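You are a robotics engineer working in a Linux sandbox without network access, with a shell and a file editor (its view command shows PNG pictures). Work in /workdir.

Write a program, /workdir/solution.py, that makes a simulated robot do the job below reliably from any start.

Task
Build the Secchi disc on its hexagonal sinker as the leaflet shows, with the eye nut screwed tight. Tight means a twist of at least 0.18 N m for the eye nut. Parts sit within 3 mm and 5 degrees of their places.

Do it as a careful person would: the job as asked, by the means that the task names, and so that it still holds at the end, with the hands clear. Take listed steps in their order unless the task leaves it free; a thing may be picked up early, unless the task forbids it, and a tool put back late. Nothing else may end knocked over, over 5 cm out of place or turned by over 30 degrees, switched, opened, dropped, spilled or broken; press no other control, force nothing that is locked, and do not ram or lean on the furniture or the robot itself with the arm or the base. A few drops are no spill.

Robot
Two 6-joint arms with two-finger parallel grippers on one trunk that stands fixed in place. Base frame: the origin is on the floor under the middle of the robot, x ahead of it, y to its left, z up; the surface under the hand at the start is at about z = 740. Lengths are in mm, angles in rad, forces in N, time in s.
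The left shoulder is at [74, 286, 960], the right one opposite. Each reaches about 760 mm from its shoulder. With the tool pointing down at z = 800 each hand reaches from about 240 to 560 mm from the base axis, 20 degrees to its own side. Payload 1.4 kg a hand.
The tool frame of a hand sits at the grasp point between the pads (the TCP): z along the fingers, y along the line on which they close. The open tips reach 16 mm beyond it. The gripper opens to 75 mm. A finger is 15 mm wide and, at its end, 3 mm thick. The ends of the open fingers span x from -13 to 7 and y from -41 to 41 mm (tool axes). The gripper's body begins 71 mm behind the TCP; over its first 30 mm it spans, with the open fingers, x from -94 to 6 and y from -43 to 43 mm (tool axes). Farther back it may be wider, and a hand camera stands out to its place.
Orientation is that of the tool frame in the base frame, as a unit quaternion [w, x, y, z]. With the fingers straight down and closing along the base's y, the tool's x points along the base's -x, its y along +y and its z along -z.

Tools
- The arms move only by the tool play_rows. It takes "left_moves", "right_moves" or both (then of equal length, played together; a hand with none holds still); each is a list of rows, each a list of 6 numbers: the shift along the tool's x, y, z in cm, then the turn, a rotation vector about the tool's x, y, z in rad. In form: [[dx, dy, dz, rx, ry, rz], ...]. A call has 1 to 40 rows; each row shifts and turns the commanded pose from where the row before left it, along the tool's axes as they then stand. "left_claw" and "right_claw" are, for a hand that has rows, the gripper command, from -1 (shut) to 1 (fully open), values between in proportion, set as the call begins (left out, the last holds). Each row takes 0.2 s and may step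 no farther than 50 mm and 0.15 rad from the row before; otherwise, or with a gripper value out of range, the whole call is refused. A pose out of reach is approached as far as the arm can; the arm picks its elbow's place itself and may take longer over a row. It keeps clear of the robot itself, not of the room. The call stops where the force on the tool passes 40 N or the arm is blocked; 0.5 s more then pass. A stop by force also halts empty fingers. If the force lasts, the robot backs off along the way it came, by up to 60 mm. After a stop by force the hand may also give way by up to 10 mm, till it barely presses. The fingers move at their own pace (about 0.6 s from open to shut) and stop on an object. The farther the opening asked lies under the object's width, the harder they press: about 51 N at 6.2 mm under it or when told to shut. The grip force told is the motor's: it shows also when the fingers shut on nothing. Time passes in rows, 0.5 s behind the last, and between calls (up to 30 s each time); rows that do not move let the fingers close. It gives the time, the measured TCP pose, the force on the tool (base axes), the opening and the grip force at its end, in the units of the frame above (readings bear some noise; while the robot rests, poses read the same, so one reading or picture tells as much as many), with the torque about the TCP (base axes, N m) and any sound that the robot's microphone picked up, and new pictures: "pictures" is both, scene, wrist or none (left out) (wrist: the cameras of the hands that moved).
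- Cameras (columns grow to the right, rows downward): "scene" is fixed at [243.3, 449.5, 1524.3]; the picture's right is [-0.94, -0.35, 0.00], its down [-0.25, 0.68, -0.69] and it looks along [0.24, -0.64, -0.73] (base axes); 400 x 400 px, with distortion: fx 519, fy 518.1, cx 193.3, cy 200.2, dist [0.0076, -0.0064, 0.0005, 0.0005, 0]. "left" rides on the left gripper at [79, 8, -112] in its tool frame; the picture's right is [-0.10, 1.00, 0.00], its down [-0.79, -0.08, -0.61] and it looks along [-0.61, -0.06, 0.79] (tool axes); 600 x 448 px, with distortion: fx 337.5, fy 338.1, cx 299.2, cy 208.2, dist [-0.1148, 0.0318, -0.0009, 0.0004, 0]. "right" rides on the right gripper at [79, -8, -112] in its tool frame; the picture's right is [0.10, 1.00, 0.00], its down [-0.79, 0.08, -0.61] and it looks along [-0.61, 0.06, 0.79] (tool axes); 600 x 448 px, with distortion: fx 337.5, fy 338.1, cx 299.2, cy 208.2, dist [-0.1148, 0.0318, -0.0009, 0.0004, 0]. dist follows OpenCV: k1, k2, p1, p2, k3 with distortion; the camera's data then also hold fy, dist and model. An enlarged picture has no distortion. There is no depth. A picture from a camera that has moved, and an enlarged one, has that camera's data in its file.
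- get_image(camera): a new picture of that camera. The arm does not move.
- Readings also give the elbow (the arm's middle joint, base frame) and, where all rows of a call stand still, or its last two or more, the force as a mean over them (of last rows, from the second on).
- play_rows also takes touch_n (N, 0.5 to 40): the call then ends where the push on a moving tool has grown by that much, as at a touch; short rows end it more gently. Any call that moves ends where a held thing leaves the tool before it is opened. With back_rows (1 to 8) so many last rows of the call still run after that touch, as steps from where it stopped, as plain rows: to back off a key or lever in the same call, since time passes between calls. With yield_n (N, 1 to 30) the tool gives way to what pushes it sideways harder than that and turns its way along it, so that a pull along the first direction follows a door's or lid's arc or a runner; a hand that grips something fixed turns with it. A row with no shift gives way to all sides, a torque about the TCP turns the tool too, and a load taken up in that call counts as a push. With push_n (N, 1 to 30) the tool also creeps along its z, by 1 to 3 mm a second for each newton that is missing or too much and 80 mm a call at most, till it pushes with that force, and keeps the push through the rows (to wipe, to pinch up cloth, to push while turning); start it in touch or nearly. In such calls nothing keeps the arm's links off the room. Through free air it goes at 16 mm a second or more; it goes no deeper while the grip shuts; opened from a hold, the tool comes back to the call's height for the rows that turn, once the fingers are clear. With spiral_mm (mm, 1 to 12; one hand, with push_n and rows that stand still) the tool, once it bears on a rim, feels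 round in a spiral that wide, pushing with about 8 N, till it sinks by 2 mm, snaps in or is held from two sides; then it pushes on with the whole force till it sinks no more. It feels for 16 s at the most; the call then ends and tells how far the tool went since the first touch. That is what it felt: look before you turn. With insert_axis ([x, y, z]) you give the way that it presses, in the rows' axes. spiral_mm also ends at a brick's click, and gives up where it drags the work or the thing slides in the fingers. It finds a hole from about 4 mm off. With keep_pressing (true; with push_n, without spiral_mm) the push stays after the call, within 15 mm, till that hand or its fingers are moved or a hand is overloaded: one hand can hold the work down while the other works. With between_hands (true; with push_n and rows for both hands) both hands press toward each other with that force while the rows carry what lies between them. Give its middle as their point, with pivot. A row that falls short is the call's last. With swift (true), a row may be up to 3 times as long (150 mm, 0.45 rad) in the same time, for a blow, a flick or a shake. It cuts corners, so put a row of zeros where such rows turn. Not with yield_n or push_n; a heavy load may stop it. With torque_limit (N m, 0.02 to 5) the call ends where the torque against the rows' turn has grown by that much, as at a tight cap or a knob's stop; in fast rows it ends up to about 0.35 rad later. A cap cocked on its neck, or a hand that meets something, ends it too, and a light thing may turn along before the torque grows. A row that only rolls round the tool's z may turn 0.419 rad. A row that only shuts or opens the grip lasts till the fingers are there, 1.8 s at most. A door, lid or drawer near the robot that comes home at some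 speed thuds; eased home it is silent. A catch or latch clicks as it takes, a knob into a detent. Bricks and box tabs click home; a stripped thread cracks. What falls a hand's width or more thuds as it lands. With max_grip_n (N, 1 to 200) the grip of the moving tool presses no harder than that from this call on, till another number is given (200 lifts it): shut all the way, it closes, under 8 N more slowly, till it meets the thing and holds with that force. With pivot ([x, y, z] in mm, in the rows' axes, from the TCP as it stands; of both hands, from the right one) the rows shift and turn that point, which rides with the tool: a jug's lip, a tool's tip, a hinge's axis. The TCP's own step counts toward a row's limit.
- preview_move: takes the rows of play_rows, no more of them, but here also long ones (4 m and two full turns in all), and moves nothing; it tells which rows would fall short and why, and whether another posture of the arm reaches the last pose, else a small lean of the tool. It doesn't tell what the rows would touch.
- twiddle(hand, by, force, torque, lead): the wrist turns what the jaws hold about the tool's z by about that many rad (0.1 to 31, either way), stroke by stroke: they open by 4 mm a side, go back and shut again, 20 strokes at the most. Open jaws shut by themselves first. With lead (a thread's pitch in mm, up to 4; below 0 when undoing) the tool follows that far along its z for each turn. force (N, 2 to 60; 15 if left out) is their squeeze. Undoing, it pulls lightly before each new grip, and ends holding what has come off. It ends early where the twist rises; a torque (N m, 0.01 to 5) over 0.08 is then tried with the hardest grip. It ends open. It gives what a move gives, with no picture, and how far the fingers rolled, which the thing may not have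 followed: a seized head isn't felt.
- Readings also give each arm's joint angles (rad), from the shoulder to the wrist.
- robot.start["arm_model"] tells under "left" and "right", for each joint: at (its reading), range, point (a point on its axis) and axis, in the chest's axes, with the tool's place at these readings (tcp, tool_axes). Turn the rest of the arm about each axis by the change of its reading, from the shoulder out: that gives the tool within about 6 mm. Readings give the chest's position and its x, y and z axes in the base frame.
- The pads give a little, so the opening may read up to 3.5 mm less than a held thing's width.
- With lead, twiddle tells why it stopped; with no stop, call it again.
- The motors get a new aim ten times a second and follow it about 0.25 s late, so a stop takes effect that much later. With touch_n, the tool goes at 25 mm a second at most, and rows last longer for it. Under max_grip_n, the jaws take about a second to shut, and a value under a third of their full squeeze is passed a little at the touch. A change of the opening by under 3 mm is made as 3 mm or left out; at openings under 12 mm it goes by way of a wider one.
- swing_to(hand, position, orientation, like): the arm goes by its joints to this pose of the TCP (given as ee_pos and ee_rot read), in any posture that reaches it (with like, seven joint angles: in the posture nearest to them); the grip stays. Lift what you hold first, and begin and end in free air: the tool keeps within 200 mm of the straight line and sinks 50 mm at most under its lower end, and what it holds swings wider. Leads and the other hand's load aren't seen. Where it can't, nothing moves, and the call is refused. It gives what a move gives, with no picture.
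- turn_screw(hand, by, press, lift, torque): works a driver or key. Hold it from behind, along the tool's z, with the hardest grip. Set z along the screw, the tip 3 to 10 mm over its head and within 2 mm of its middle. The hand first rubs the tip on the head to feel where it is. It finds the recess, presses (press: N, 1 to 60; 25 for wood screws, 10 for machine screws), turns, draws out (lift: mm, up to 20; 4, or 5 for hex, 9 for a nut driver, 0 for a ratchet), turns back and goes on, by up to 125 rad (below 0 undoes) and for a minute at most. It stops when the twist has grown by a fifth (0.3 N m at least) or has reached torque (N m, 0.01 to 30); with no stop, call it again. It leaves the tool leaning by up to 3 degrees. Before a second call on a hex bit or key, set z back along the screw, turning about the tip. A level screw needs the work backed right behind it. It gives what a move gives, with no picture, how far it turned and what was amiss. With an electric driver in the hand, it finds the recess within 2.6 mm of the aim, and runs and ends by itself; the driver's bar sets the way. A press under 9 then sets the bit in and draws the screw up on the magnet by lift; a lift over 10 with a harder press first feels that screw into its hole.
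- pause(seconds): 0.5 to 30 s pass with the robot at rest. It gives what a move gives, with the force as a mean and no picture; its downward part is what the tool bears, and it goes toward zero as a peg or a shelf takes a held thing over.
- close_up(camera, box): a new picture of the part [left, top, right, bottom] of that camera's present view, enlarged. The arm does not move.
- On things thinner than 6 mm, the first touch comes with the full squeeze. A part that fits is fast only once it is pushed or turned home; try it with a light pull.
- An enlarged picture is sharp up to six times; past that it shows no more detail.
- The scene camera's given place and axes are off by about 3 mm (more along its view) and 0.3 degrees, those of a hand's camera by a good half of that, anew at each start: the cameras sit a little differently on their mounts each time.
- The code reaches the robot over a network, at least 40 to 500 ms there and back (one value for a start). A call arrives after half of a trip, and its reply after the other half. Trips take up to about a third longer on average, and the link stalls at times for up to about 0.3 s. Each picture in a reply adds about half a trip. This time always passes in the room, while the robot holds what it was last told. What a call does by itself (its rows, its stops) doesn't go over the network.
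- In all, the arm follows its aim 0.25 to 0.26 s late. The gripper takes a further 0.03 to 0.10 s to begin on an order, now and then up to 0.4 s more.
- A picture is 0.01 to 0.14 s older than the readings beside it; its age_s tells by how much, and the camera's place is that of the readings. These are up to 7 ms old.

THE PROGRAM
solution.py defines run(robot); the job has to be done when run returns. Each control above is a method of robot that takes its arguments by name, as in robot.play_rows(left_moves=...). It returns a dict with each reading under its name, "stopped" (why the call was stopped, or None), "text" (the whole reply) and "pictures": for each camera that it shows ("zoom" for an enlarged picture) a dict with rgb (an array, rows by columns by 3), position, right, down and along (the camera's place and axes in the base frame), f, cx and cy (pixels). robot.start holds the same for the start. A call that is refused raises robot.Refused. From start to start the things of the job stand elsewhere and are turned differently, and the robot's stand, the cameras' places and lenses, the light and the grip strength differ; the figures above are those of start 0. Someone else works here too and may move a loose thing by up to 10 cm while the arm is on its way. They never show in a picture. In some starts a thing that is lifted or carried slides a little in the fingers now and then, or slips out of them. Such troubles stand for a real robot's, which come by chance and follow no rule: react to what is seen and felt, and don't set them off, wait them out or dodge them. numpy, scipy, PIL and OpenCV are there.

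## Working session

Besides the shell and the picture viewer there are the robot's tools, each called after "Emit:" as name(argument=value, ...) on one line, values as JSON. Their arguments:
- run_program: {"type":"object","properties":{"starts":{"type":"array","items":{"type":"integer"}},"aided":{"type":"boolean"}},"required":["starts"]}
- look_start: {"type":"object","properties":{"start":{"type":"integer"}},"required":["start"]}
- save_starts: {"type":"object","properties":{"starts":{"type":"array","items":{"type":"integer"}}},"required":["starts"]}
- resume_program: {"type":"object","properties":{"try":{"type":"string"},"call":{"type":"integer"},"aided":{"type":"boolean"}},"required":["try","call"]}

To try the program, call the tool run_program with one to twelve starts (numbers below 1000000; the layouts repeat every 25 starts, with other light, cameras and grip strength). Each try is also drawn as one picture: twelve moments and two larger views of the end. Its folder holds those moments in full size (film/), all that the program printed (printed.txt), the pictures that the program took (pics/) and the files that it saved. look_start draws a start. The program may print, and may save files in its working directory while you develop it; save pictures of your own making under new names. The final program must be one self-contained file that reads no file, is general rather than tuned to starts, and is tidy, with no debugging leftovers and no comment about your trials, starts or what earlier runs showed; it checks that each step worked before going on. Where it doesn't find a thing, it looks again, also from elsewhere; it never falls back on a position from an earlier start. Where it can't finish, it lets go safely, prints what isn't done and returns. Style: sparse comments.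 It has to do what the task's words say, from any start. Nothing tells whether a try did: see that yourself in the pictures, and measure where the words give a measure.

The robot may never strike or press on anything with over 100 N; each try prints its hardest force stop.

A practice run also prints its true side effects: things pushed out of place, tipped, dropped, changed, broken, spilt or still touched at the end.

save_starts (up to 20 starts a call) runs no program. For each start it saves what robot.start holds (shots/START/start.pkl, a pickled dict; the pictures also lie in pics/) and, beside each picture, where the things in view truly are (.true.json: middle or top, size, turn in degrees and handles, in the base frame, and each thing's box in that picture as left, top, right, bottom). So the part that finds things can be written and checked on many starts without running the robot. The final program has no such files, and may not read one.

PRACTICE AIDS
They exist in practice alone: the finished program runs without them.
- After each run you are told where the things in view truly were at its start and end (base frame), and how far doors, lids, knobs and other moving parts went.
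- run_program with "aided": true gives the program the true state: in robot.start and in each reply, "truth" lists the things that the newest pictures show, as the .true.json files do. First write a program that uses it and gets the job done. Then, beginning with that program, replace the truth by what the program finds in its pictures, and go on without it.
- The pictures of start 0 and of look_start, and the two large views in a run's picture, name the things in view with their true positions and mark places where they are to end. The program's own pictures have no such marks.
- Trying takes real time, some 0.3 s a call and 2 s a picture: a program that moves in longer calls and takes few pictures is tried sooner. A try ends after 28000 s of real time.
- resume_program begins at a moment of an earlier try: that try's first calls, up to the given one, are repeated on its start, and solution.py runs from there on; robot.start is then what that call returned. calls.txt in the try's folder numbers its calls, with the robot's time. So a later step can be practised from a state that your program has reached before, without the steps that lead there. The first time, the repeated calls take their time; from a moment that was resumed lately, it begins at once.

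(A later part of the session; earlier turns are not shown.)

```bash
cd /workdir && cat dev/parts.py dev/bench.py dev/dbg.py
```

```text
class Part:
    """A part with its pose (R, t), which rides with the hand that holds it; t is None while it isn't found."""
    hand, pose, last_seen, misses, steady = None, (np.eye(3), None), None, 0, False

    @property
    def R(self):
        return self.pose[0] if self.hand is None else self.hand.R @ self.pose[0]

    @property
    def t(self):
        return self.pose[1] if self.hand is None else self.hand.p + self.hand.R @ self.pose[1]

    def put(self, R, t, hand=None):
        self.hand, self.pose = hand, (R, t) if hand is None else (hand.R.T @ R, (t - hand.p) @ hand.R)

    def lose(self):
        self.last_seen, self.misses = self.last_seen if self.t is None else self.t, 0
        self.put(np.eye(3), None)

    def sole(self):
        """The mouth of its hole, whose axis is the part's z."""
        return self.t - self.foot * self.R[:, 2]

    def mouth(self):
        """That mouth in the axes of the hand that holds it."""
        return self.pose[1] - self.foot * self.pose[0][:, 2]

    def distance(self, P):
        return self.depth((P - self.t) @ self.R)

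    def outline(self):
        return self.skin @ self.R.T + self.t

    def placed_edges(self, eye):
        return moved(self.edges((eye - self.t) @ self.R), self.R, self.t)

    def grasps(self):
        """Axes (y: closing, z: up), middle, depth of the finger corners under it, and width of each grasp."""
        return [(self.R @ rz(a), self.t, self.bite, self.width) for a in np.radians(np.arange(0, 360, 10))]


class Ring(Part):
    def __init__(self, name, r, height, cue, force):
        self.name, self.r, self.height, self.cue, self.force = name, r, height, cue, force
        self.foot, self.width, self.bite, self.size = height / 2, 2 * r, height / 2 - 1.2, r + 2
        self.skin = drum(r, -self.foot, self.foot)

    def edges(self, eye):
        E = cylinder(eye, self.r - 0.1, 0.15 - self.foot, self.foot - 0.15, 60, self.cue)
        if self.hand is not None and self.cue is RED:
            across = self.pose[0][1]
            E[:, :3] -= max(0, 1 - (self.hand.gap + PAD_GIVE) / self.width) * np.outer(E[:, :3] @ across, across)
        return E

    def depth(self, P):
        return column_depth(P, self.r, -self.foot, self.foot)

    def rests(self, X):
        """The axes and heights with which it may lie at X, a point on the surface under it."""
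        poses = [(np.eye(3), X[2] + self.foot)]
        if X[2] < 1 and -8 < off_board(X) < self.r + 8:
            poses += [(rot(0.4 * e), 2.0) for e in compass(8) @ rz(np.pi / 8)]
        if fixture_depth(X + 8 * UP) < self.r:
            poses += [(rot(a * e), X[2] + self.foot + a * self.r) for e in compass(8) for a in (0.5, 0.9)]
        return poses

    def signs(self, view):
        r, g, b = np.moveaxis(view.smooth + 8, -1, 0)
        return (g < 0.56 * r) & (b > 0.62 * g) if self.cue is RED else (b < 0.55 * g) & (g < 1.05 * r) & (g > 0.5 * r)


class Disc(Part):
    name, r, plate, hub, height, foot, force = 'disc', 100.0, 6.0, 14.0, 20.0, 13.0, 200
    width, bite, size = 2 * hub, 5.0, 105.0
    face, steady = plate - foot, True
    skin = np.concatenate([drum(r, -foot, face, 40), drum(r / 2, -foot, face), drum(hub, -foot, height - foot)])

    def edges(self, eye):
        out = [cylinder(eye, self.r - 0.2, -self.foot, self.face, 90, creases=False), cylinder(eye, self.hub, self.face, self.height - self.foot - 0.2, 24)]
        for i in range(4 if eye[2] > self.face + 15 else 0):
            A, dark = rz(i * np.pi / 2), (-1) ** i
            out.append(line(A @ [22, 0.3 * dark, self.face], A @ [self.r, 0.3 * dark, self.face], 10, A @ [0, dark, 0], DARK))
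        return np.concatenate(out)

    def depth(self, P):
        return np.minimum(column_depth(P, self.r, -self.foot, self.face), column_depth(P, self.hub, -self.foot, self.height - self.foot))

    def crossing(self, eye, D):
        """How many times D lies from the eye to the disc's face, infinite where the ray misses it."""
        eye, D = (eye - self.t) @ self.R, D @ self.R
        k = (self.face - 2 - eye[2]) / np.where(np.abs(D[..., 2]) < 1e-9, 1e-9, D[..., 2])
        hit = eye + k[..., None] * D
        return np.where((k > 0) & (np.hypot(hit[..., 0], hit[..., 1]) < self.r + 3), k, np.inf)

    def rests(self, X):
        ways = [(np.zeros(3), 0), (np.zeros(3), STAND_H)] + [(0.22 * e, 0.22 * self.r) for e in compass(6)]
        return [(rot(v) @ rz(a), X[2] + self.foot + z) for v, z in ways for a in np.arange(0, np.pi, 0.2)]

    def signs(self, view):
        return view.smooth.max(2) < 0.38 * np.percentile(view.smooth[..., 1], 90)


class Nut(Part):
    """The origin is the middle of its eye, which lies in its x-z plane."""
    name, boss, boss_h, foot, eye_r, wire, force = 'eye nut', 12.0, 12.8, 31.0, 13.8, 3.95, 30
    width, size, height, lying_tilt = 2 * (eye_r + wire), 34.0, foot + eye_r + wire, 1.815
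    skin = np.concatenate([drum(boss, -foot, boss_h - foot), drum(eye_r + wire - 1, 1 - wire, wire - 1)[:, [0, 2, 1]]])

    def edges(self, eye):
        e = compass(40)[:, [0, 2, 1]]
        C, T = self.eye_r * e, np.cross([0, 1, 0], e)
        out = np.cross(T, eye - C)
        out /= np.linalg.norm(out, axis=1)[:, None]
        E = np.concatenate([edge_rows(C + self.wire * out, T, -out), edge_rows(C - self.wire * out, T, out),
                            cylinder(eye, self.boss, -self.foot, self.boss_h - self.foot, 40)])
        return E[unhidden(E[:, :3], eye, self.depth)]

    def depth(self, P):
        wire = np.hypot(np.hypot(P[..., 0], P[..., 2]) - self.eye_r, P[..., 1]) - self.wire
        return np.minimum(wire, column_depth(P, self.boss, -self.foot, self.boss_h + 1.4 - self.foot))

    def rests(self, X):
        tilts = self.lying_tilt + np.array([0, -0.26, 0.22] if X[2] < 1 and abs(off_board(X)) < 40 else [0])
        poses = [(rz(a) @ rx(tilt), X[2] + 7.3) for a in np.radians(np.arange(0, 360, 10)) for tilt in tilts]
        return poses + [(rz(a), X[2] + self.foot) for a in np.radians(np.arange(0, 180, 20))]

    def signs(self, view):
        grey = np.log(view.smooth.mean(2) + 25)
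        return np.hypot(cv2.Sobel(grey, cv2.CV_32F, 1, 0), cv2.Sobel(grey, cv2.CV_32F, 0, 1)) > 0.42

    def stands(self):
        return self.R[2, 2] > 0.9

    def grasps(self):
        """Across the eye; as it lies, also aslant, end to end, and by the wire with one finger in the eye."""
        radii = [self.R @ ry(a)[:, 0] for a in ((0,) if self.stands() else (0, -0.3, 0.3, -0.6, 0.6))]
        holds = [(e, self.t, self.width) for e in radii]
        if abs(self.R[2, 2]) < 0.5:
            holds.append((unit(self.R[:, 2] * [1, 1, 0]), self.t - 8 * self.R[:, 2] * [1, 1, 0], self.height + 1))
            holds += [(unit(e * [1, 1, 0]), self.t + s * self.eye_r * e, 2 * self.wire + 1) for e in radii for s in (-1, 1)]
        out = []
        for y, middle, width in holds:
            z = unit(UP - y * y[2])
            out += [(np.stack([np.cross(s * y, z), s * y, z], 1), middle, 10 if self.stands() else 6, width) for s in (-1, 1)]
        return out


COVERED = 135.0  # a part nearer to the stud than this can't be taken once the disc is on
SURE, GOOD = 0.6, 0.75  # shares of a shape that lie on edges
DISC_LEAD = 0.026  # tightening drags the disc round by about this much
TIGHT = 0.5  # N m as read, which takes in the joints' friction


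def green_votes(view, step):
    """Rays on a grid over the picture, each with +1 where it meets green and -1 elsewhere."""
    v, u = np.mgrid[3:view.h:step, 3:view.w:step].reshape(2, -1)
    r, g, _ = view.smooth[v, u].T
    rays = view.rays(np.stack([u, v], 1))
    keep = (view.hidden[v, u] == 0) & (rays[:, 2] < -0.2)
    return rays[keep], np.where(g - r > 0.17 * (g + 15), 1.0, -1.0)[keep]


class Bench:
    """What is where: the loose parts, and the stack on the sinker."""

    def __init__(self):
        self.cushions = [Ring('cushion', 17.0, 8.0, RED, 20) for _ in range(2)]
        self.disc, self.collar, self.nut = Disc(), Ring('collar', 15.0, 9.0, YELLOW, 30), Nut()
        self.disc.put(np.eye(3), STAND_AT + (STAND_H + Disc.foot) * UP)
        self.parts = [self.disc, *self.cushions, self.collar, self.nut]
        self.stack = []

    @property
    def held(self):
        return next((part for part in self.parts if part.hand is not None), None)

    def top(self):
        return HEX_H + sum(part.height for part in self.stack if part is not self.nut)

    def loose(self):
        return [part for part in self.parts if part not in self.stack and part is not self.held]

    def next_part(self):
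        rest = [part for part in (*self.cushions, self.collar, self.nut) if part not in self.stack]
        if len(self.stack) == 1:
            return self.disc
        return min(rest[:-2], key=lambda part: np.inf if part.t is None else np.linalg.norm(part.t[:2]), default=rest[0])

    def seated(self, part):
        """Whether a part sits on top of the stack; the nut may be anywhere on its thread."""
        if part.t is None or part.hand is not None:
            return False
        x, y, z = part.sole() - self.top() * UP
        if part is self.nut and part.steady:
            return np.hypot(x, y) < 10 and z > -10
        turn = wrap(2 * (yaw_of(part.R) - DISC_LEAD)) / 2 if part is self.disc else 0
        return np.hypot(x, y) < 3 and -3 < z < (11 if part is self.nut else 3) and part.R[2, 2] > np.cos(0.12) and abs(turn) < 0.04

    def room(self, P, but=None):
        """The distance from these points to all but the table and the board."""
        others = [part.distance(P) for part in self.parts if part.t is not None and part not in (but, self.held)]
        return np.min([fixture_depth(P)] + others, 0)

    def landmarks(self, eye):
        """The edges of all that has a fixed place on the board."""
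        disc, rings = self.disc, [part for part in self.stack if isinstance(part, Ring)]
        E = [board_edges(eye), sinker_edges(eye)] + [stud_edges(eye, self.top())] * (self.nut not in self.stack)
        E = np.concatenate(E + [ring.placed_edges(eye)[::2] for ring in rings])
        if disc.t is not None:
            E = E[disc.crossing(eye, E[:, :3] - eye) > 1]
            E = np.r_[E, disc.placed_edges(eye)] if disc.steady else E
        for ring in rings:
            E = E[unhidden(E[:, :3], eye, ring.distance)]
        return E

    def green_depth(self, eye, rays):
        """How far inside the board's open green each ray lands."""
        def level(z):
            return eye + rays * ((z - eye[..., 2:]) / np.minimum(rays[..., 2:], -1e-3))
        depth = np.minimum(-off_board(level(-2)), np.linalg.norm(level(9)[..., :2], axis=-1) - 38)
        if self.disc.t is None:
            return depth
        return np.minimum(depth, np.linalg.norm((level(self.disc.t[2] + Disc.face) - self.disc.t)[..., :2], axis=-1) - Disc.r)

    def guess_board(self, arm, pic):
        """Lays the board on the green in a picture, wherever and however turned that is."""
        view = arm.adopt(pic)
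        rays, vote = green_votes(view, 14)
        if (vote > 0).sum() < 25:
            return False
        hits = view.t - rays[vote > 0] * (view.t[2] / rays[vote > 0, 2:])
        shifts = np.median(hits, 0) + np.mgrid[-240:241:20, -240:241:20, 0:1].reshape(3, -1).T
        found = []
        for turn in np.radians(np.arange(-80, 81, 8)):
            merit = np.tanh(self.green_depth(((view.t - shifts) @ rz(turn))[:, None], rays @ rz(turn)) / 15) @ vote
            found.append((merit.max(), turn, *shifts[merit.argmax()]))
        _, turn, *shift = max(found)
        arm.correct(np.r_[arm.error[:BOARD.start], arm.to_base(np.array(shift), np.eye(3))[0][:2], arm.error[BOARD][2] + turn])
        return True

    def rough_fit(self, view, S):
        """The turn and shift, of covariance S, that lay the board on the green in a picture."""
        rays, vote = green_votes(view, 7)
        L = np.linalg.cholesky(S)

        def cost(z, soft):
            x = L @ z
            R = rot(x[:3])
            return z @ z - 0.25 * soft ** -0.5 * vote @ np.tanh(self.green_depth((view.t - x[3:]) @ R, rays @ R) / soft)
        z = np.zeros(6)
        for soft in (15, 4):
            z = minimize(cost, z, args=(soft,), method='L-BFGS-B', options=dict(eps=1e-3, maxiter=40)).x
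        return L @ z

    def calibrate(self, arm, pic, slid=0.0):
        """Corrects the arm's pose by the board's edges in a picture of its camera; tells if they were found."""
        view, best = self.view(arm, pic), None
        for rough, slid, gain in ((False, slid, 0), (True, slid, 0.05), (True, 1.0, 0.15)):
            A, S, cov = arm.doubt(slid)
            if rough or np.sqrt(np.diag(S))[3:].max() < 4:
                reaches, start = ((9, 7, 5), self.rough_fit(view, S)) if rough else ((), None)
                fit = Fit([view], self.landmarks, np.eye(3), np.zeros(3), S, reaches + (4, 3, 2, 1.5, 1), start)
                log('cal', arm.name, int(rough), slid, np.degrees(fit.x[:3]), fit.x[3:], np.sqrt(np.diag(S))[3:], round(fit.support, 2), fit.count)  # dbg
                if best is None or fit.support > best[0].support + gain:
                    best = fit, A, S, cov
                if best[0].support > SURE or fit.count < 75:
                    break
        keep('cal', view, None, best[0])  # dbg
        if best[0].support < 0.4 or best[0].count < 30:
            return False
        arm.learn(*best)
        return True

    def view(self, arm, pic):
        view = arm.adopt(pic)
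        if self.held is not None:
            view.hide(self.held.outline(), 4)
        return view

    def signs(self, view, part):
        """Where the picture looks like this part, apart from what other things account for."""
        signs = part.signs(view).astype(np.uint8)
        known = [drum(SOCKET_R + 2, -1, SOCKET_H), drum(HEX_R + 2, 0, HEX_H + 1), drum(STUD_R + 2, 0, STUD_H + 2)]
        known += [other.outline() for other in self.parts if other.t is not None and other not in (part, self.disc)]
        if part is self.nut:
            coloured = (self.collar.signs(view) | self.cushions[0].signs(view)).astype(np.uint8)
            signs[cv2.dilate(cv2.erode(coloured, np.ones((3, 3))), np.ones((13, 13))) > 0] = 0
            known.append(drum(STAND_R + 3, 0, PIN_H) + STAND_AT)
            if self.disc.t is not None:
                known.append(drum(Disc.hub + 2, Disc.face, Disc.height - Disc.foot) @ self.disc.R.T + self.disc.t)
            E = self.landmarks(view.t)
            for P, T in zip(E[:, :3], E[:, 3:6]):
                if view.sees(P, -20):
                    ends = np.rint(view.project([P - 22 * T, P + 22 * T])).astype(int)
                    cv2.line(signs, tuple(ends[0]), tuple(ends[1]), 0, int(5 + 5 * view.scale(P)))
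        for X in known:
            view.hide(X, 3, signs, 0)
        return signs * (cv2.dilate(view.hidden, np.ones((7, 7))) == 0)

    def surface(self, view, uv, lift):
        """The point of the disc, board or table under what is seen at uv, `lift` mm above it."""
        ray = view.rays(uv)
        k = np.inf if self.disc.t is None or self.disc is self.held else self.disc.crossing(view.t - lift * UP, ray)
        if k < np.inf:
            return view.t + k * ray - (lift - 2) * UP
        X = view.on_level(uv, lift)
        return view.on_level(uv, lift + (TABLE if off_board(X) > 0 else 0)) - lift * UP

    def spots(self, view, part):
        """The likeliest pixels of a part in a picture."""
        grid = np.mgrid[-330:WALL_X - 30:2, -520:460:2, 4:5][..., 0].transpose(1, 2, 0)
        uv = view.project(grid)
        level = sample(self.signs(view, part).astype(np.float32), uv) * view.sees(grid) * (backdrop_depth(grid) > 10)
        level = cv2.GaussianBlur(level, (0, 0), part.size / 5)
        peaks = np.argwhere((level == cv2.dilate(level, np.ones((21, 21)))) & (level > 0.1))
        spots = [uv[i, j] for i, j in sorted(peaks, key=lambda ij: -level[tuple(ij)])[:3]]
        if part is self.disc and view.sees(np.r_[part.last_seen[:2], 20]):
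            spots.insert(0, view.project(np.r_[part.last_seen[:2], 20]))
        return spots

    def gone(self, view, part):
        """Whether the picture shows a part's place without the part."""
        X = part.t + 0.7 * (part.outline() - part.t)
        if not view.sees(X).all():
            return False
        inside = np.zeros_like(view.hidden)
        view.hide(X, 0, inside)
        return part.signs(view)[inside > 0].mean() < 0.08

    def cover(self, view, part, X):
        """Masks what stands between the camera and a part at X."""
        disc = self.disc
        if part is not disc and disc.t is not None and (X - disc.t) @ disc.R[:, 2] < Disc.face - 3:
            view.hide(disc.outline(), 2)
        if np.linalg.norm(view.t[:2] - X[:2]) > np.linalg.norm(view.t[:2]) + 20:
            for hull in (drum(SOCKET_R - 2, 0, SOCKET_H), drum(HEX_R, 0, HEX_H), drum(STUD_R, 0, STUD_H)):
                view.hide(hull)
        return view

    def identify(self, view, part, X, best=None):
        """Looks for a part round the point X of the surface; gives the best fit, if any."""
        def lay(R, t, uv):
            lifts = np.arange(-9, 14, 0.5)
            places = np.array([view.on_level(uv, t[2] + lift) for lift in lifts])
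            P = part.skin @ R.T + places[:, None]
            gaps = (P[..., 2] - X[2] if X[2] > 1 else np.minimum(floor_depth(P), stand_depth(P))).min(1)
            return places[np.argmin(np.abs(gaps) + 0.1 * np.abs(lifts))]
        uv, middle = view.project(X + 8 * UP), part.skin.mean(0)
        poses = [(R, view.on_level(uv, z + R[2] @ middle) - R @ middle) for R, z in part.rests(X)]
        return hunt(view, part.edges, poses, max(16, 0.55 * part.size), [0.15, 0.15, 0.15, 3, 3, 2.5], lay, best)

    def on_stud(self, view, part, best=None):
        """Looks for a part anywhere on the free length of the stud."""
        turns = [R for R, _ in part.rests(np.array([-50.0, 0, 0])) if R[2, 2] > 0.999]
        poses = [(R, (z + part.foot) * UP) for R in turns for z in np.arange(self.top(), STUD_H + 1, 4.0)]
        return hunt(view, part.edges, poses, 3, [0.06, 0.06, 0.12, 1.2, 1.2, 3], lambda R, t, uv: t, best)

    def refit(self, view, part):
        """Fits a lying part where it was known to be, or else nearby."""
        fit = Fit([view], part.edges, part.R, part.t, [0.06, 0.06, 0.1, 2.5, 2.5, 1.2], (4, 3, 2, 1.2, 0.7, 0.5))
        if fit.support > GOOD:
            return fit
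        if np.linalg.norm(part.t[:2]) < 8:
            return self.on_stud(view, part, fit)
        return self.identify(view, part, self.surface(view, view.project(part.t), 6), fit)

    def refit_held(self, view, part):
        """Fits a held part, which may have slid between the pads or turned about the line on which they close."""
        R, give = part.hand.R, 0.1 if part is self.nut else 0.02
        T = np.kron(np.eye(2), R)
        cov = T @ np.diag(np.square([give, 0.08, give, 1.5, 0.6, 1.5])) @ T.T
        fit = Fit([view], part.edges, part.R, part.t, cov, (3, 2, 1.2, 0.7, 0.5))
        if fit.support > GOOD:
            return fit
        sight = unit(part.t - view.t)
        poses = [(rot(a * R[:, 1]) @ part.R, part.t + d * sight) for a in np.arange(-0.75, 0.8, 0.125) for d in (-6, 0, 6)]
        return hunt(view, part.edges, poses, 10, 3 * cov, None, fit)


import pickle, time, base64
np.set_printoptions(precision=2, suppress=True, linewidth=200)
LAST = {'n': 0, 'pics': 0, 'keep': [], 'ck': {}, 'calls': []}
RESUME = None
def log(*a):
    print('[%d]' % LAST['n'], *a, flush=True)
def tr(part, t):
    if 'board' not in LAST: return None
    b = LAST['board']; R = rz(np.radians(b['yaw'] + 90)); S = np.r_[b['centre'][:2], 748] - R @ [0, 50, 0]
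    T = [t for t in LAST['T'] if (part.name if part.name != 'disc' else 'quartered') in t['name']]
    if not T or t is None: return None
    k = min(T, key=lambda k: np.linalg.norm((k['centre'] - S) @ R - t))
    return (k['centre'] - S) @ R, k['yaw'], k['tilt']
def truly(job, part, fit=None):
    fit = fit or part
    k = tr(part, fit.t)
    if k is None: return 'true ?' if 'board' in LAST else ''
    c = fit.t - fit.R[:, 2] * {'eye nut': 6.5, 'disc': 3.0}.get(part.name, 0)
    return 'ERR %s yaw %s tilt %s' % (np.round(c - k[0], 1), k[1], k[2])
def keep(tag, view, part, fit, arm=None):
    LAST['keep'].append(dict(tag=tag, n=LAST['n'], pic=LAST['pics'], R=view.R, t=view.t, hidden=cv2.imencode('.png', view.hidden)[1].tobytes(), name=part and part.name,
        pR=part and part.R, pt=part and part.t, fR=fit.R, ft=fit.t, support=fit.support, true=part and tr(part, fit.t), arm=arm and (arm.p, arm.R, arm.gap),
        bench=bench_state(LAST['job'].bench)))
def bench_state(b):
    return [(p.pose, p.hand and p.hand.name, p.t is not None and (p.R, p.t), getattr(p, 'steady', False)) for p in b.parts], [b.parts.index(p) for p in b.stack]
def checkpoint(job):
    LAST['ck'][LAST['n']] = pickle.dumps((bench_state(job.bench), [(a.error, a.cov, a.q, a.play, a.mount, a.aim, {k: v for k, v in a.lens.__dict__.items() if k not in ('rgb', 'smooth', 'hidden')}) for a in job.arms], job.arm and job.arm.name, LAST['n']))
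    log('STEP', [p.name for p in job.bench.stack], 'board', LAST.get('board', {}).get('centre'), LAST.get('board', {}).get('yaw'), 'cpu %.0f' % time.process_time())
def resume(job):
    LAST['job'] = job
    if RESUME is None: return False
    (parts, stack), arms, name, LAST['n'] = pickle.loads(base64.b64decode(RESUME))
    by = {a.name: a for a in job.arms}
    for p, (pose, hand, _, steady) in zip(job.bench.parts, parts): p.pose, p.hand, p.steady = pose, by.get(hand), steady
    job.bench.stack = [job.bench.parts[i] for i in stack]
    for a, (a.error, a.cov, a.q, a.play, a.mount, a.aim, lens) in zip(job.arms, arms):
        a.lens = View.__new__(View); a.lens.__dict__.update(lens); a.correct(a.error)
    job.arm, job.board_found = by.get(name), True
    return True
class Spy:
    def __init__(self, robot):
        self.__dict__['r'] = robot
        self.note(robot.start)
    def note(self, r):
        T = r.get('truth')
        if isinstance(T, dict):
            T = T.get('things', sum([v['things'] if isinstance(v, dict) else v for v in T.values()], []))
        if T:
            LAST['T'] = T
            for t in T:
                if 'work board' in t['name']: LAST['board'] = t
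        LAST['pics'] += len(r.get('pictures') or {})
        if r.get('sound'): log('SOUND', r['sound'])
        if r.get('stopped'): log('STOPPED', r['stopped'])
    def __getattr__(self, k):
        f = getattr(self.r, k)
        if not callable(f) or k == 'Refused': return f
        def g(**kw):
            r = f(**kw); LAST['n'] += 1; self.note(r); return r
        return g
_run = run
def run(robot):
    try:
        _run(Spy(robot))
    finally:
        pickle.dump(LAST['keep'], open('keep.pkl', 'wb')); pickle.dump(LAST['ck'], open('ck.pkl', 'wb'))
```

```bash
cd /workdir && cat dev/kin.py dev/cam.py dev/fit.py dev/shapes.py
```

```text
from collections import namedtuple
from functools import lru_cache
from itertools import product

import numpy as np
import cv2
from scipy.optimize import minimize
from scipy.spatial.transform import Rotation as Rot

UP = np.array([0.0, 0.0, 1.0])
Q_LOW = np.array([-2.583, -1.535, 0.035, -1.535, 0.035, -2.059])
Q_HIGH = np.array([3.019, 2.059, 3.054, 1.535, 3.106, 2.059])
UPPER, FORE, FORE_BEND = 264.0, np.hypot(245.0, 60.0), np.arctan2(60.0, 245.0)


def rot(v):
    return cv2.Rodrigues(np.asarray(v, float).reshape(3))[0]


def rotvec(R):
    return Rot.from_matrix(R).as_rotvec()


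def unit(v):
    v = np.asarray(v, float)
    return v / np.linalg.norm(v)


def wrap(a):
    return (a + np.pi) % (2 * np.pi) - np.pi


def yaw_of(R):
    return np.arctan2(R[1, 0], R[0, 0])


def rx(a):
    c, s = np.cos(a), np.sin(a)
    return np.array([[1, 0, 0], [0, c, -s], [0, s, c]])


def ry(a):
    c, s = np.cos(a), np.sin(a)
    return np.array([[c, 0, s], [0, 1, 0], [-s, 0, c]])


def rz(a):
    c, s = np.cos(a), np.sin(a)
    return np.array([[c, -s, 0], [s, c, 0], [0, 0, 1]])


DOWN = np.diag([-1.0, 1.0, -1.0])


def tool_rot(yaw, lean=0.0, bank=0.0):
    """Fingers down, leaning by `lean` toward the heading `yaw`."""
    return rz(yaw) @ rx(bank) @ ry(-lean) @ DOWN


def forward(side, q):
    """TCP, tool axes, joint points and joint axes; side is +1 (left) or -1 (right)."""
    R = rz(-side * q[0])
    base = np.array([60.0, 300.0 * side, 960.0])
    shoulder = base + 20 * R[:, 0]
    pitch = R[:, 1]
    R = R @ ry(q[1])
    elbow = shoulder + R @ [0, 0, UPPER]
    R = R @ ry(q[2] - np.pi / 2)
    wrist = elbow + R @ [245.0, 0, 60.0]
    R = R @ ry(q[3] - np.pi / 2)
    knuckle = wrist + R @ [0, 0, -74.0]
    swivel = side * R[:, 0]
    R = R @ rx(side * (q[4] - np.pi / 2))
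    roll = side * R[:, 2]
    R = R @ rz(side * q[5])
    tcp = knuckle + R @ [-44.0, 0, -166.3]
    points = np.array([base, shoulder, elbow, wrist, knuckle, knuckle])
    axes = np.array([-side * UP, pitch, pitch, pitch, swivel, roll])
    return tcp, R @ DOWN, points, axes


def inverse(side, p, R):
    """Elbow-up joint angles and the spare reach in mm (below 0: out of reach)."""
    knuckle = p - 44.0 * R[:, 0] - 166.3 * R[:, 2] - [60.0, 300.0 * side, 960.0]
    az = np.arctan2(knuckle[1], knuckle[0])
    A = rz(-az)
    k, L = A @ knuckle, A @ R @ DOWN
    tilt = np.arctan2(L[0, 2], L[2, 2])
    swivel = -np.arcsin(np.clip(L[1, 2], -1, 1))
    M = rx(-swivel) @ ry(-tilt) @ L
    r, h = k[0] + 74 * np.sin(tilt) - 20, k[2] + 74 * np.cos(tilt)
    d = np.hypot(r, h)
    bend = np.arccos(np.clip((d * d - UPPER ** 2 - FORE ** 2) / (2 * UPPER * FORE), -1, 1))
    q1 = np.arctan2(r, h) - np.arctan2(FORE * np.sin(bend), UPPER + FORE * np.cos(bend))
    q2 = bend + FORE_BEND
    q = np.array([-side * az, q1, q2, wrap(tilt + np.pi - q1 - q2), np.pi / 2 + side * swivel,
                  side * np.arctan2(M[1, 0], M[0, 0])])
    return q, UPPER + FORE - d


def camera_axes(pic):
    u, _, vt = np.linalg.svd(np.array([pic['right'], pic['down'], pic['along']], float).T)
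    return u @ vt


class View:
    """A picture with its camera; the columns of R are the camera's right, down and along."""

    def __init__(self, pic):
        self.rgb = np.ascontiguousarray(pic['rgb'])
        self.h, self.w = self.rgb.shape[:2]
        self.R, self.t = camera_axes(pic), np.array(pic['position'], float)
        self.f = np.array([pic['f'], pic.get('fy', pic['f'])], float)
        self.c = np.array([pic['cx'], pic['cy']], float)
        self.dist = np.array(pic.get('dist', np.zeros(5)), float)
        self.smooth = cv2.GaussianBlur(self.rgb.astype(np.float32), (0, 0), 0.8)
        self.hidden = np.zeros((self.h, self.w), np.uint8)

    def pixels(self, C):
        """Pixels of points given in the camera's axes."""
        z = np.maximum(C[..., 2], 1.0)
        x, y = C[..., 0] / z, C[..., 1] / z
        k1, k2, p1, p2, _ = self.dist
        r2 = np.minimum(x * x + y * y, 2.0)
        g = 1 + k1 * r2 + k2 * r2 * r2
        xd = x * g + 2 * p1 * x * y + p2 * (r2 + 2 * x * x)
        yd = y * g + p1 * (r2 + 2 * y * y) + 2 * p2 * x * y
        return np.stack([xd, yd], -1) * self.f + self.c

    def project(self, X):
        return self.pixels((np.asarray(X, float) - self.t) @ self.R)

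    def rays(self, uv):
        uv = np.asarray(uv, float)
        ones = np.ones_like(uv[..., :1])
        xy = (uv - self.c) / self.f
        for _ in range(8 if self.dist.any() else 0):
            xy = xy + (uv - self.pixels(np.concatenate([xy, ones], -1))) / self.f
        return np.concatenate([xy, ones], -1) @ self.R.T

    def on_level(self, uv, z):
        d = self.rays(uv)
        return self.t + d * ((z - self.t[2]) / np.minimum(d[..., 2:], -1e-6))

    def sees(self, X, margin=3):
        """Which points lie in the picture, clear of what is marked as hidden."""
        C = (np.asarray(X, float) - self.t) @ self.R
        u, v = np.moveaxis(np.rint(np.clip(self.pixels(C), -1e4, 1e4)).astype(int), -1, 0)
        ok = (C[..., 2] > 20) & (u >= margin) & (u < self.w - margin) & (v >= margin) & (v < self.h - margin)
        return ok & (self.hidden[np.clip(v, 0, self.h - 1), np.clip(u, 0, self.w - 1)] == 0)

    def hide(self, X, grow=0, mask=None, value=1):
        """Marks the convex hull of these points as hidden, or paints it into another mask."""
        X, mask = np.asarray(X, float), self.hidden if mask is None else mask
        X = X[(X - self.t) @ self.R[:, 2] > 10]
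        if len(X) > 2:
            hull = cv2.convexHull(np.rint(np.clip(self.project(X), -2e4, 2e4)).astype(np.int32))
            cv2.fillConvexPoly(mask, hull, value)
            if grow:
                cv2.polylines(mask, [hull], True, value, 2 * grow)

    def scale(self, X):
        """Pixels to a millimetre at this point."""
        return self.f[0] / max((X - self.t) @ self.R[:, 2], 20.0)


def sample(image, uv):
    """Bilinear values of an image at an (n, m, 2) array of pixels."""
    uv = uv.astype(np.float32)
    return cv2.remap(image, uv[..., 0], uv[..., 1], cv2.INTER_LINEAR, borderMode=cv2.BORDER_REPLICATE)


# An edge model is an array of rows: point, tangent, inward direction, colour that grows inward.
PLAIN = np.zeros(3)
GREEN = np.array([-0.9, 0.8, 0.1])
RED = np.array([0.8, -0.6, -0.2])
YELLOW = np.array([0.55, 0.25, -0.8])
DARK = np.array([-0.33, -0.33, -0.33])


def edge_rows(P, T, inward=PLAIN, cue=PLAIN):
    return np.concatenate([np.broadcast_to(a, P.shape) for a in (P, T, inward, cue)], 1)


def line(a, b, n, inward=PLAIN, cue=PLAIN):
    a, b = np.asarray(a, float), np.asarray(b, float)
    return edge_rows(a + np.linspace(0.08, 0.92, n)[:, None] * (b - a), unit(b - a), inward, cue)


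def compass(n):
    a = (np.arange(n) + 0.5) * 2 * np.pi / n
    return np.stack([np.cos(a), np.sin(a), 0 * a], 1)


def cylinder(eye, r, z0, z1, n, cue=PLAIN, creases=True):
    """The outline of an upright cylinder, and the near half of the rim that faces the eye."""
    e = compass(n)
    near = e @ eye > r
    out = []
    for z, facing, inward in ((z1, eye[2] > z1, -UP), (z0, eye[2] < z0, UP)):
        P, T = r * e + z * UP, np.cross(UP, e)
        out.append(edge_rows(P, T, -e if facing else inward, cue)[near != facing])
        if facing and creases:
            out.append(edge_rows(P, T)[near])
    d = np.hypot(eye[0], eye[1])
    for s in (-1, 1) if d > r else ():
        side = rz(s * np.arccos(r / d)) @ [eye[0] / d, eye[1] / d, 0]
        out.append(line(r * side + z0 * UP, r * side + z1 * UP, max(2, min(n, int(n * (z1 - z0) / r / 6))), -side, cue))
    return np.concatenate(out)


def prism(eye, r, z0, z1, foot):
    """The edges of a hexagonal prism with two corners on the x axis."""
    V = [rz(i * np.pi / 3) @ [r, 0, 0] for i in range(7)]
    facing = [(V[i] + V[i + 1]) @ (eye - V[i]) > 0 for i in range(6)]
    out = []
    for i in range(6):
        if facing[i] or not foot:
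            out.append(line(V[i] + z1 * UP, V[i + 1] + z1 * UP, 10))
        if facing[i] or facing[i - 1]:
            out.append(line(V[i] + z0 * UP, V[i] + z1 * UP, 5))
        if facing[i] and foot:
            out.append(line(V[i] + z0 * UP, V[i + 1] + z0 * UP, 10, UP, -GREEN))
    return np.concatenate(out)


def moved(E, R, t):
    return np.concatenate([E[:, :3] @ R.T + t, E[:, 3:6] @ R.T, E[:, 6:9] @ R.T, E[:, 9:]], 1)


def lengths(view, E):
    """How much of each edge's length is left when the camera sees it aslant."""
    sight = E[:, :3] - view.t
    return np.linalg.norm(np.cross(E[:, 3:6], sight), axis=1) / np.linalg.norm(sight, axis=1)


def edge_profiles(view, E, steps):
    """Pixels, normals and edge strengths along the normals, for edges given in the base frame."""
    uv = view.project(E[:, :3])
    along = view.project(E[:, :3] + 0.1 * E[:, 3:6]) - uv
    along /= np.maximum(np.linalg.norm(along, axis=1), 1e-9)[:, None]
    normal = along[:, ::-1] * [1, -1]
    inward = view.project(E[:, :3] + 0.1 * E[:, 6:9]) - uv
    normal[(normal * inward).sum(1) < 0] *= -1
    at = uv[:, None] + np.r_[steps[0] - 1, steps[0] - 0.5, steps, steps[-1] + 0.5, steps[-1] + 1][:, None] * normal[:, None]
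    colour = sum(sample(view.smooth, at + k * along[:, None]) for k in (-1.5, 0, 1.5)) / 3
    change, mean = (colour[:, 4:] - colour[:, :-4]) / 2, (colour[:, 4:] + colour[:, :-4]) / 2
    plain = np.linalg.norm(change, axis=2) / 1.7
    growth = change / (mean + 20)
    tint = 1.9 * np.einsum('nkc,nc->nk', growth, E[:, 9:]) / (np.linalg.norm(growth, axis=2) + 1e-6)
    return uv, normal, plain * np.where(E[:, 9:].any(1)[:, None], np.clip(tint, 0, 1.5), 1)


def find_edges(view, E, reach):
    """The best edge pixel within reach of each model point, its normal and a weight."""
    steps = np.arange(-reach - 1, reach + 1.1, 0.5)
    uv, normal, s = edge_profiles(view, E, steps)
    peak = np.zeros(s.shape, bool)
    peak[:, 1:-1] = (s[:, 1:-1] >= s[:, :-2]) & (s[:, 1:-1] > s[:, 2:])
    merit = peak * s / (s + 8) * np.exp(-0.5 * (steps / (0.8 * reach)) ** 2)
    n, k = np.arange(len(s)), np.clip(merit.argmax(1), 1, len(steps) - 2)
    a, b, c = s[n, k - 1], s[n, k], s[n, k + 1]
    offset = steps[k] + np.clip(0.25 * (a - c) / np.minimum(a - 2 * b + c, -1e-6), -0.5, 0.5)
    return uv + offset[:, None] * normal, normal, np.clip((b * peak[n, k] - 1.5) / 4, 0, 1)


class Fit:
    """Fits a rigid shape to the edges in some views.

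    x is the turn about the origin and the shift from the first guess (R, t), with prior covariance `cov`;
    `reaches` are the search distances in mm. `support` is the share of the model that lies on edges, and `evidence`
    the length that does, less the length that doesn't.
    """

    def __init__(self, views, shape, R, t, cov, reaches, start=None):
        cov = np.diag(np.square(cov)) if np.ndim(cov) == 1 else cov
        prior = np.linalg.inv(cov)
        self.x = np.zeros(6) if start is None else np.array(start, float)
        self.cov, self.support, self.count = cov, 0.0, 0
        for reach in reaches:
            self.R, self.t = rot(self.x[:3]) @ R, t + self.x[3:]
            found = [self.match(v, shape, reach) for v in views]
            found = [f for f in found if f is not None]
            if not found:
                self.support, self.count = 0.0, 0
                break
            r, J, weight, spread, fine, length = (np.concatenate(k) for k in zip(*found))
            dx = np.zeros(6)
            for c in (2.5, 1.8, 1.3, 1, 1):
                w = weight / (1 + ((r + J @ dx) / (c * spread)) ** 2) ** 2 / (1.5 * spread) ** 2
                H = J.T @ (J * w[:, None]) + prior
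                dx = -np.linalg.solve(H, J.T @ (w * r) + prior @ self.x)
            self.x = self.x + dx
            self.cov, self.count = np.linalg.inv(H), length.sum()
            self.support = float(length @ (weight * (np.abs(r + J @ dx) < fine)) / self.count)
        self.R, self.t, self.evidence = rot(self.x[:3]) @ R, t + self.x[3:], (2 * self.support - 1) * self.count

    def match(self, view, shape, reach):
        E = moved(shape((view.t - self.t) @ self.R), self.R, self.t)
        E = E[view.sees(E[:, :3])]
        if len(E) < 4:
            return None
        P = E[:, :3]
        scale = view.f[0] / np.median((P - view.t) @ view.R[:, 2])
        pixels = float(np.clip(np.rint(reach * scale), 2, 45))
        seen, normal, weight = find_edges(view, E, pixels)
        uv = view.project(P)
        grad = np.stack([((view.project(P + 0.01 * e) - uv) * normal).sum(1) / 0.01 for e in np.eye(3)], 1)
        J = np.concatenate([np.cross(P - self.t, grad), grad], 1)
        ones = np.ones(len(P))
        return ((uv - seen) * normal).sum(1), J, weight, max(0.6, pixels / 4) * ones, max(0.9, 0.35 * scale) * ones, lengths(view, E)


def search(view, shape, poses, span):
    """Slides the shape over the picture by up to `span` mm in each pose; gives (merit, R, t, new pixel of t), best first."""
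    k = min(1.0, min(1.3, 27 / span) / view.scale(poses[0][1]))
    small = cv2.resize(view.smooth, None, fx=k, fy=k, interpolation=cv2.INTER_AREA)
    gx, gy = (cv2.Sobel(small, cv2.CV_32F, *d) / 8 for d in ((1, 0), (0, 1)))
    field = (np.square(gx + 1j * gy).sum(2) / ((gx * gx + gy * gy).sum(2) + 40))
    field = cv2.GaussianBlur(np.dstack([field.real, field.imag]).astype(np.float32), (0, 0), 1.0)
    n = int(np.ceil(span * k * view.scale(poses[0][1]) / 1.5))
    shifts = 1.5 * np.mgrid[-n:n + 1, -n:n + 1].reshape(2, -1).T
    out = []
    for R, t in poses:
        E = moved(shape((view.t - t) @ R), R, t)
        E = E[view.sees(E[:, :3])]
        if len(E) > 12:
            uv = view.project(E[:, :3])
            along = (view.project(E[:, :3] + 0.1 * E[:, 3:6]) - uv) @ [1, 1j]
            across = -np.square(along / np.maximum(np.abs(along), 1e-9))
            seen, length = sample(field, (uv + 0.5) * k - 0.5 + shifts[:, None]), lengths(view, E)
            merit = (seen[..., 0] * across.real + seen[..., 1] * across.imag) @ length
            out.append((merit.max(), R, t, view.project(t) + shifts[merit.argmax()] / k))
    return sorted(out, key=lambda item: -item[0])


def hunt(view, shape, poses, span, cov, place=None, best=None):
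    """Fits the shape from the likeliest poses, then from turns of the best fit for as long as that helps.

    `place` gives the point on a pixel's ray at which a pose starts; without it, the pose keeps its distance.
    """
    for again in range(4):
        known = best
        for _, R, t, uv in search(view, shape, poses, span)[:6]:
            t = place(R, t, uv) if place else view.t + view.rays(uv) * ((t - view.t) @ view.R[:, 2])
            fit = Fit([view], shape, R, t, cov, np.geomspace(max(3, span / 6), 0.5, 7))
            if best is None or fit.evidence > best.evidence + 3:
                best = fit
        if best is None or not 0.3 < best.support < 0.85 or (again and best is known):
            break
        poses, span = [(rot(v) @ best.R, best.t) for v in 0.2 * np.mgrid[-1:2, -1:2, -2:3].reshape(3, -1).T], 7
    return best


# Places count from the foot of the sinker's socket, in the board's axes: x toward the leaflet, y toward the stand.
BOARD_TOP, TABLE, WALL_X = 748.0, -8.0, 250.0
LEAFLET_X, LEAFLET_HALF, LEAFLET_SLOPE = 120.0, 255.0, 0.48
BOARD_AT, BOARD_HALF = np.array([0.0, 50.0, 0.0]), np.array([105.0, 265.0])
STAND_AT, STAND_R, STAND_H, PIN_H = np.array([0.0, 210.0, 0.0]), 30.0, 16.0, 26.0
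SOCKET_R, SOCKET_H, HEX_R, HEX_H, STUD_R, STUD_H = 39.3, 14.0, 28.9, 30.0, 3.9, 87.0
FINGER_BACK = np.array([(22.5, -47.0), (11.1, -20.0), (7.2, -10.0), (5.6, 0.0), (3.1, 13.7)])
FINGER_SLANT = np.array([(-46.1, -42.0), (-17.9, 0.0), (-5.9, 14.0)])
FINGER_CORNER, CAMERA_AT, PAD_GIVE = np.array([6.0, 0.0, 16.0]), np.array([79.0, 0.0, -112.0]), 1.75


def finger_edges(gap):
    out = []
    for s in (-1, 1):
        back = [(6, s * (gap / 2 + y), z) for y, z in FINGER_BACK]
        slant = [(x, s * gap / 2, z) for x, z in FINGER_SLANT]
        out += [line(a, b, n, [0, -s, 0], DARK) for a, b, n in zip(back, back[1:], (12, 4, 5, 7))]
        out += [line(a, b, n, [0, s, 0], DARK) for a, b, n in zip(slant, slant[1:], (12, 7))]
        out.append(line((6, s * (gap / 2 + 1.8), 15.2), (6, s * (gap / 2 + 0.6), 15.2), 2, -UP, DARK))
    return np.concatenate(out)


def hand_hulls(gap):
    """Convex pieces that cover what a hand's camera sees of the hand, in tool axes."""
    hulls = [[(x, y, z) for x in (-94, 8) for y in (-64, 64) for z in (-60, -100)]]
    for s in (-1, 1):
        for part in (((6, 0, 16), (6, 3, 16), (-6, 0, 16), (-26, 0, -10), (6, 7.5, -10), (6, 0, -10)),
                     ((-26, 0, -10), (6, 7.5, -10), (6, 0, -10), (-70, 0, -70), (6, 26, -52), (6, 26, -70), (6, 0, -70))):
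            hulls.append([(x, s * (gap / 2 + y), z) for x, y, z in part])
    return [np.array(h, float) for h in hulls]


@lru_cache(None)
def hand_balls(gap):
    """Rows of x, y, z and radius that outline the hand, in tool axes; the fingers' have no radius."""
    out = []
    for z in (16, 12, 8, 4, 0, -5, -10, -17, -25, -35, -47, -58):
        thick, front = np.interp(z, *FINGER_BACK.T[::-1]), np.interp(z, *FINGER_SLANT.T[::-1])
        for x in np.linspace(front, 6, 5):
            out += [(x, s * (gap / 2 + y), z, 0) for s in (-1, 1) for y in (0, np.interp(x, (front, 6), (3, thick)))]
    out += [(x, y, -76, 14) for x in (-80, -56, -32, -8) for y in (-52, -26, 0, 26, 52)]
    out += [(x, 0, -110, 12) for x in (15, 32, 50)]
    return np.array(out + [(*CAMERA_AT, 28), (-44, 0, -130, 50), (-44, 0, -190, 60)], float)


def column_depth(P, r, z0, z1, flat=None):
    """Signed distance to an upright cylinder, or to a column whose sideways distance is `flat`."""
    a = np.hypot(P[..., 0], P[..., 1]) - r if flat is None else flat
    b = np.abs(P[..., 2] - (z0 + z1) / 2) - (z1 - z0) / 2
    return np.minimum(np.maximum(a, b), 0) + np.hypot(np.maximum(a, 0), np.maximum(b, 0))


def off_board(P):
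    return (np.abs(P[..., :2] - BOARD_AT[:2]) - BOARD_HALF).max(-1)


def floor_depth(P):
    return np.minimum(P[..., 2] - TABLE, column_depth(P, 0, -50, 0, off_board(P)))


def backdrop_depth(P):
    leaflet = (LEAFLET_X + LEAFLET_SLOPE * (P[..., 2] - TABLE) - P[..., 0]) / np.hypot(1, LEAFLET_SLOPE)
    return np.minimum(np.maximum(leaflet, np.abs(P[..., 1]) - LEAFLET_HALF), WALL_X + 0.3 * P[..., 2] - P[..., 0])


def stand_depth(P):
    return column_depth(P - STAND_AT, STAND_R, -20, STAND_H)


def fixture_depth(P):
    across = np.abs(P @ compass(6).T).max(-1)
    return np.min([column_depth(P, 0, -20, SOCKET_H, across - 0.866 * SOCKET_R), column_depth(P, 0, 0, HEX_H, across - 0.866 * HEX_R),
                   column_depth(P, STUD_R, 0, STUD_H), stand_depth(P), column_depth(P - STAND_AT, 4, 0, PIN_H), backdrop_depth(P)], 0)


def unhidden(P, eye, depth):
    """Which points the eye sees past a body that lies close to them."""
    toward = (eye - P) / np.linalg.norm(eye - P, axis=1)[:, None]
    return depth(P[:, None] + np.arange(0, 46, 2.0)[:, None] * toward[:, None]).min(1) > -0.75


def drum(r, z0, z1, n=16):
    return np.concatenate([r * compass(n) + z * UP for z in (z0, z1)])


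def board_edges(eye):
    V = [BOARD_AT + np.r_[BOARD_HALF * k, 0] for k in ((1, 1), (-1, 1), (-1, -1), (1, -1), (1, 1))]
    out = []
    for a, b in zip(V, V[1:]):
        inward = np.cross(UP, unit(b - a))
        shift = 0.45 * inward + (-6.8 if inward @ (eye - a) < 0 else -1.2) * UP
        out.append(line(a + shift, b + shift, int(np.linalg.norm(b - a) / 6), inward, GREEN))
    return np.concatenate(out)


def stud_edges(eye, z0):
    side = unit(np.cross(UP, eye)) * STUD_R
    return np.concatenate([line(s * side + z0 * UP, s * side + (STUD_H - 2) * UP, 16) for s in (-1, 1)])


def sinker_edges(eye):
    return np.concatenate([prism(eye, SOCKET_R, 0, SOCKET_H, True), prism(eye, HEX_R, SOCKET_H, HEX_H - 0.7, False)])
```

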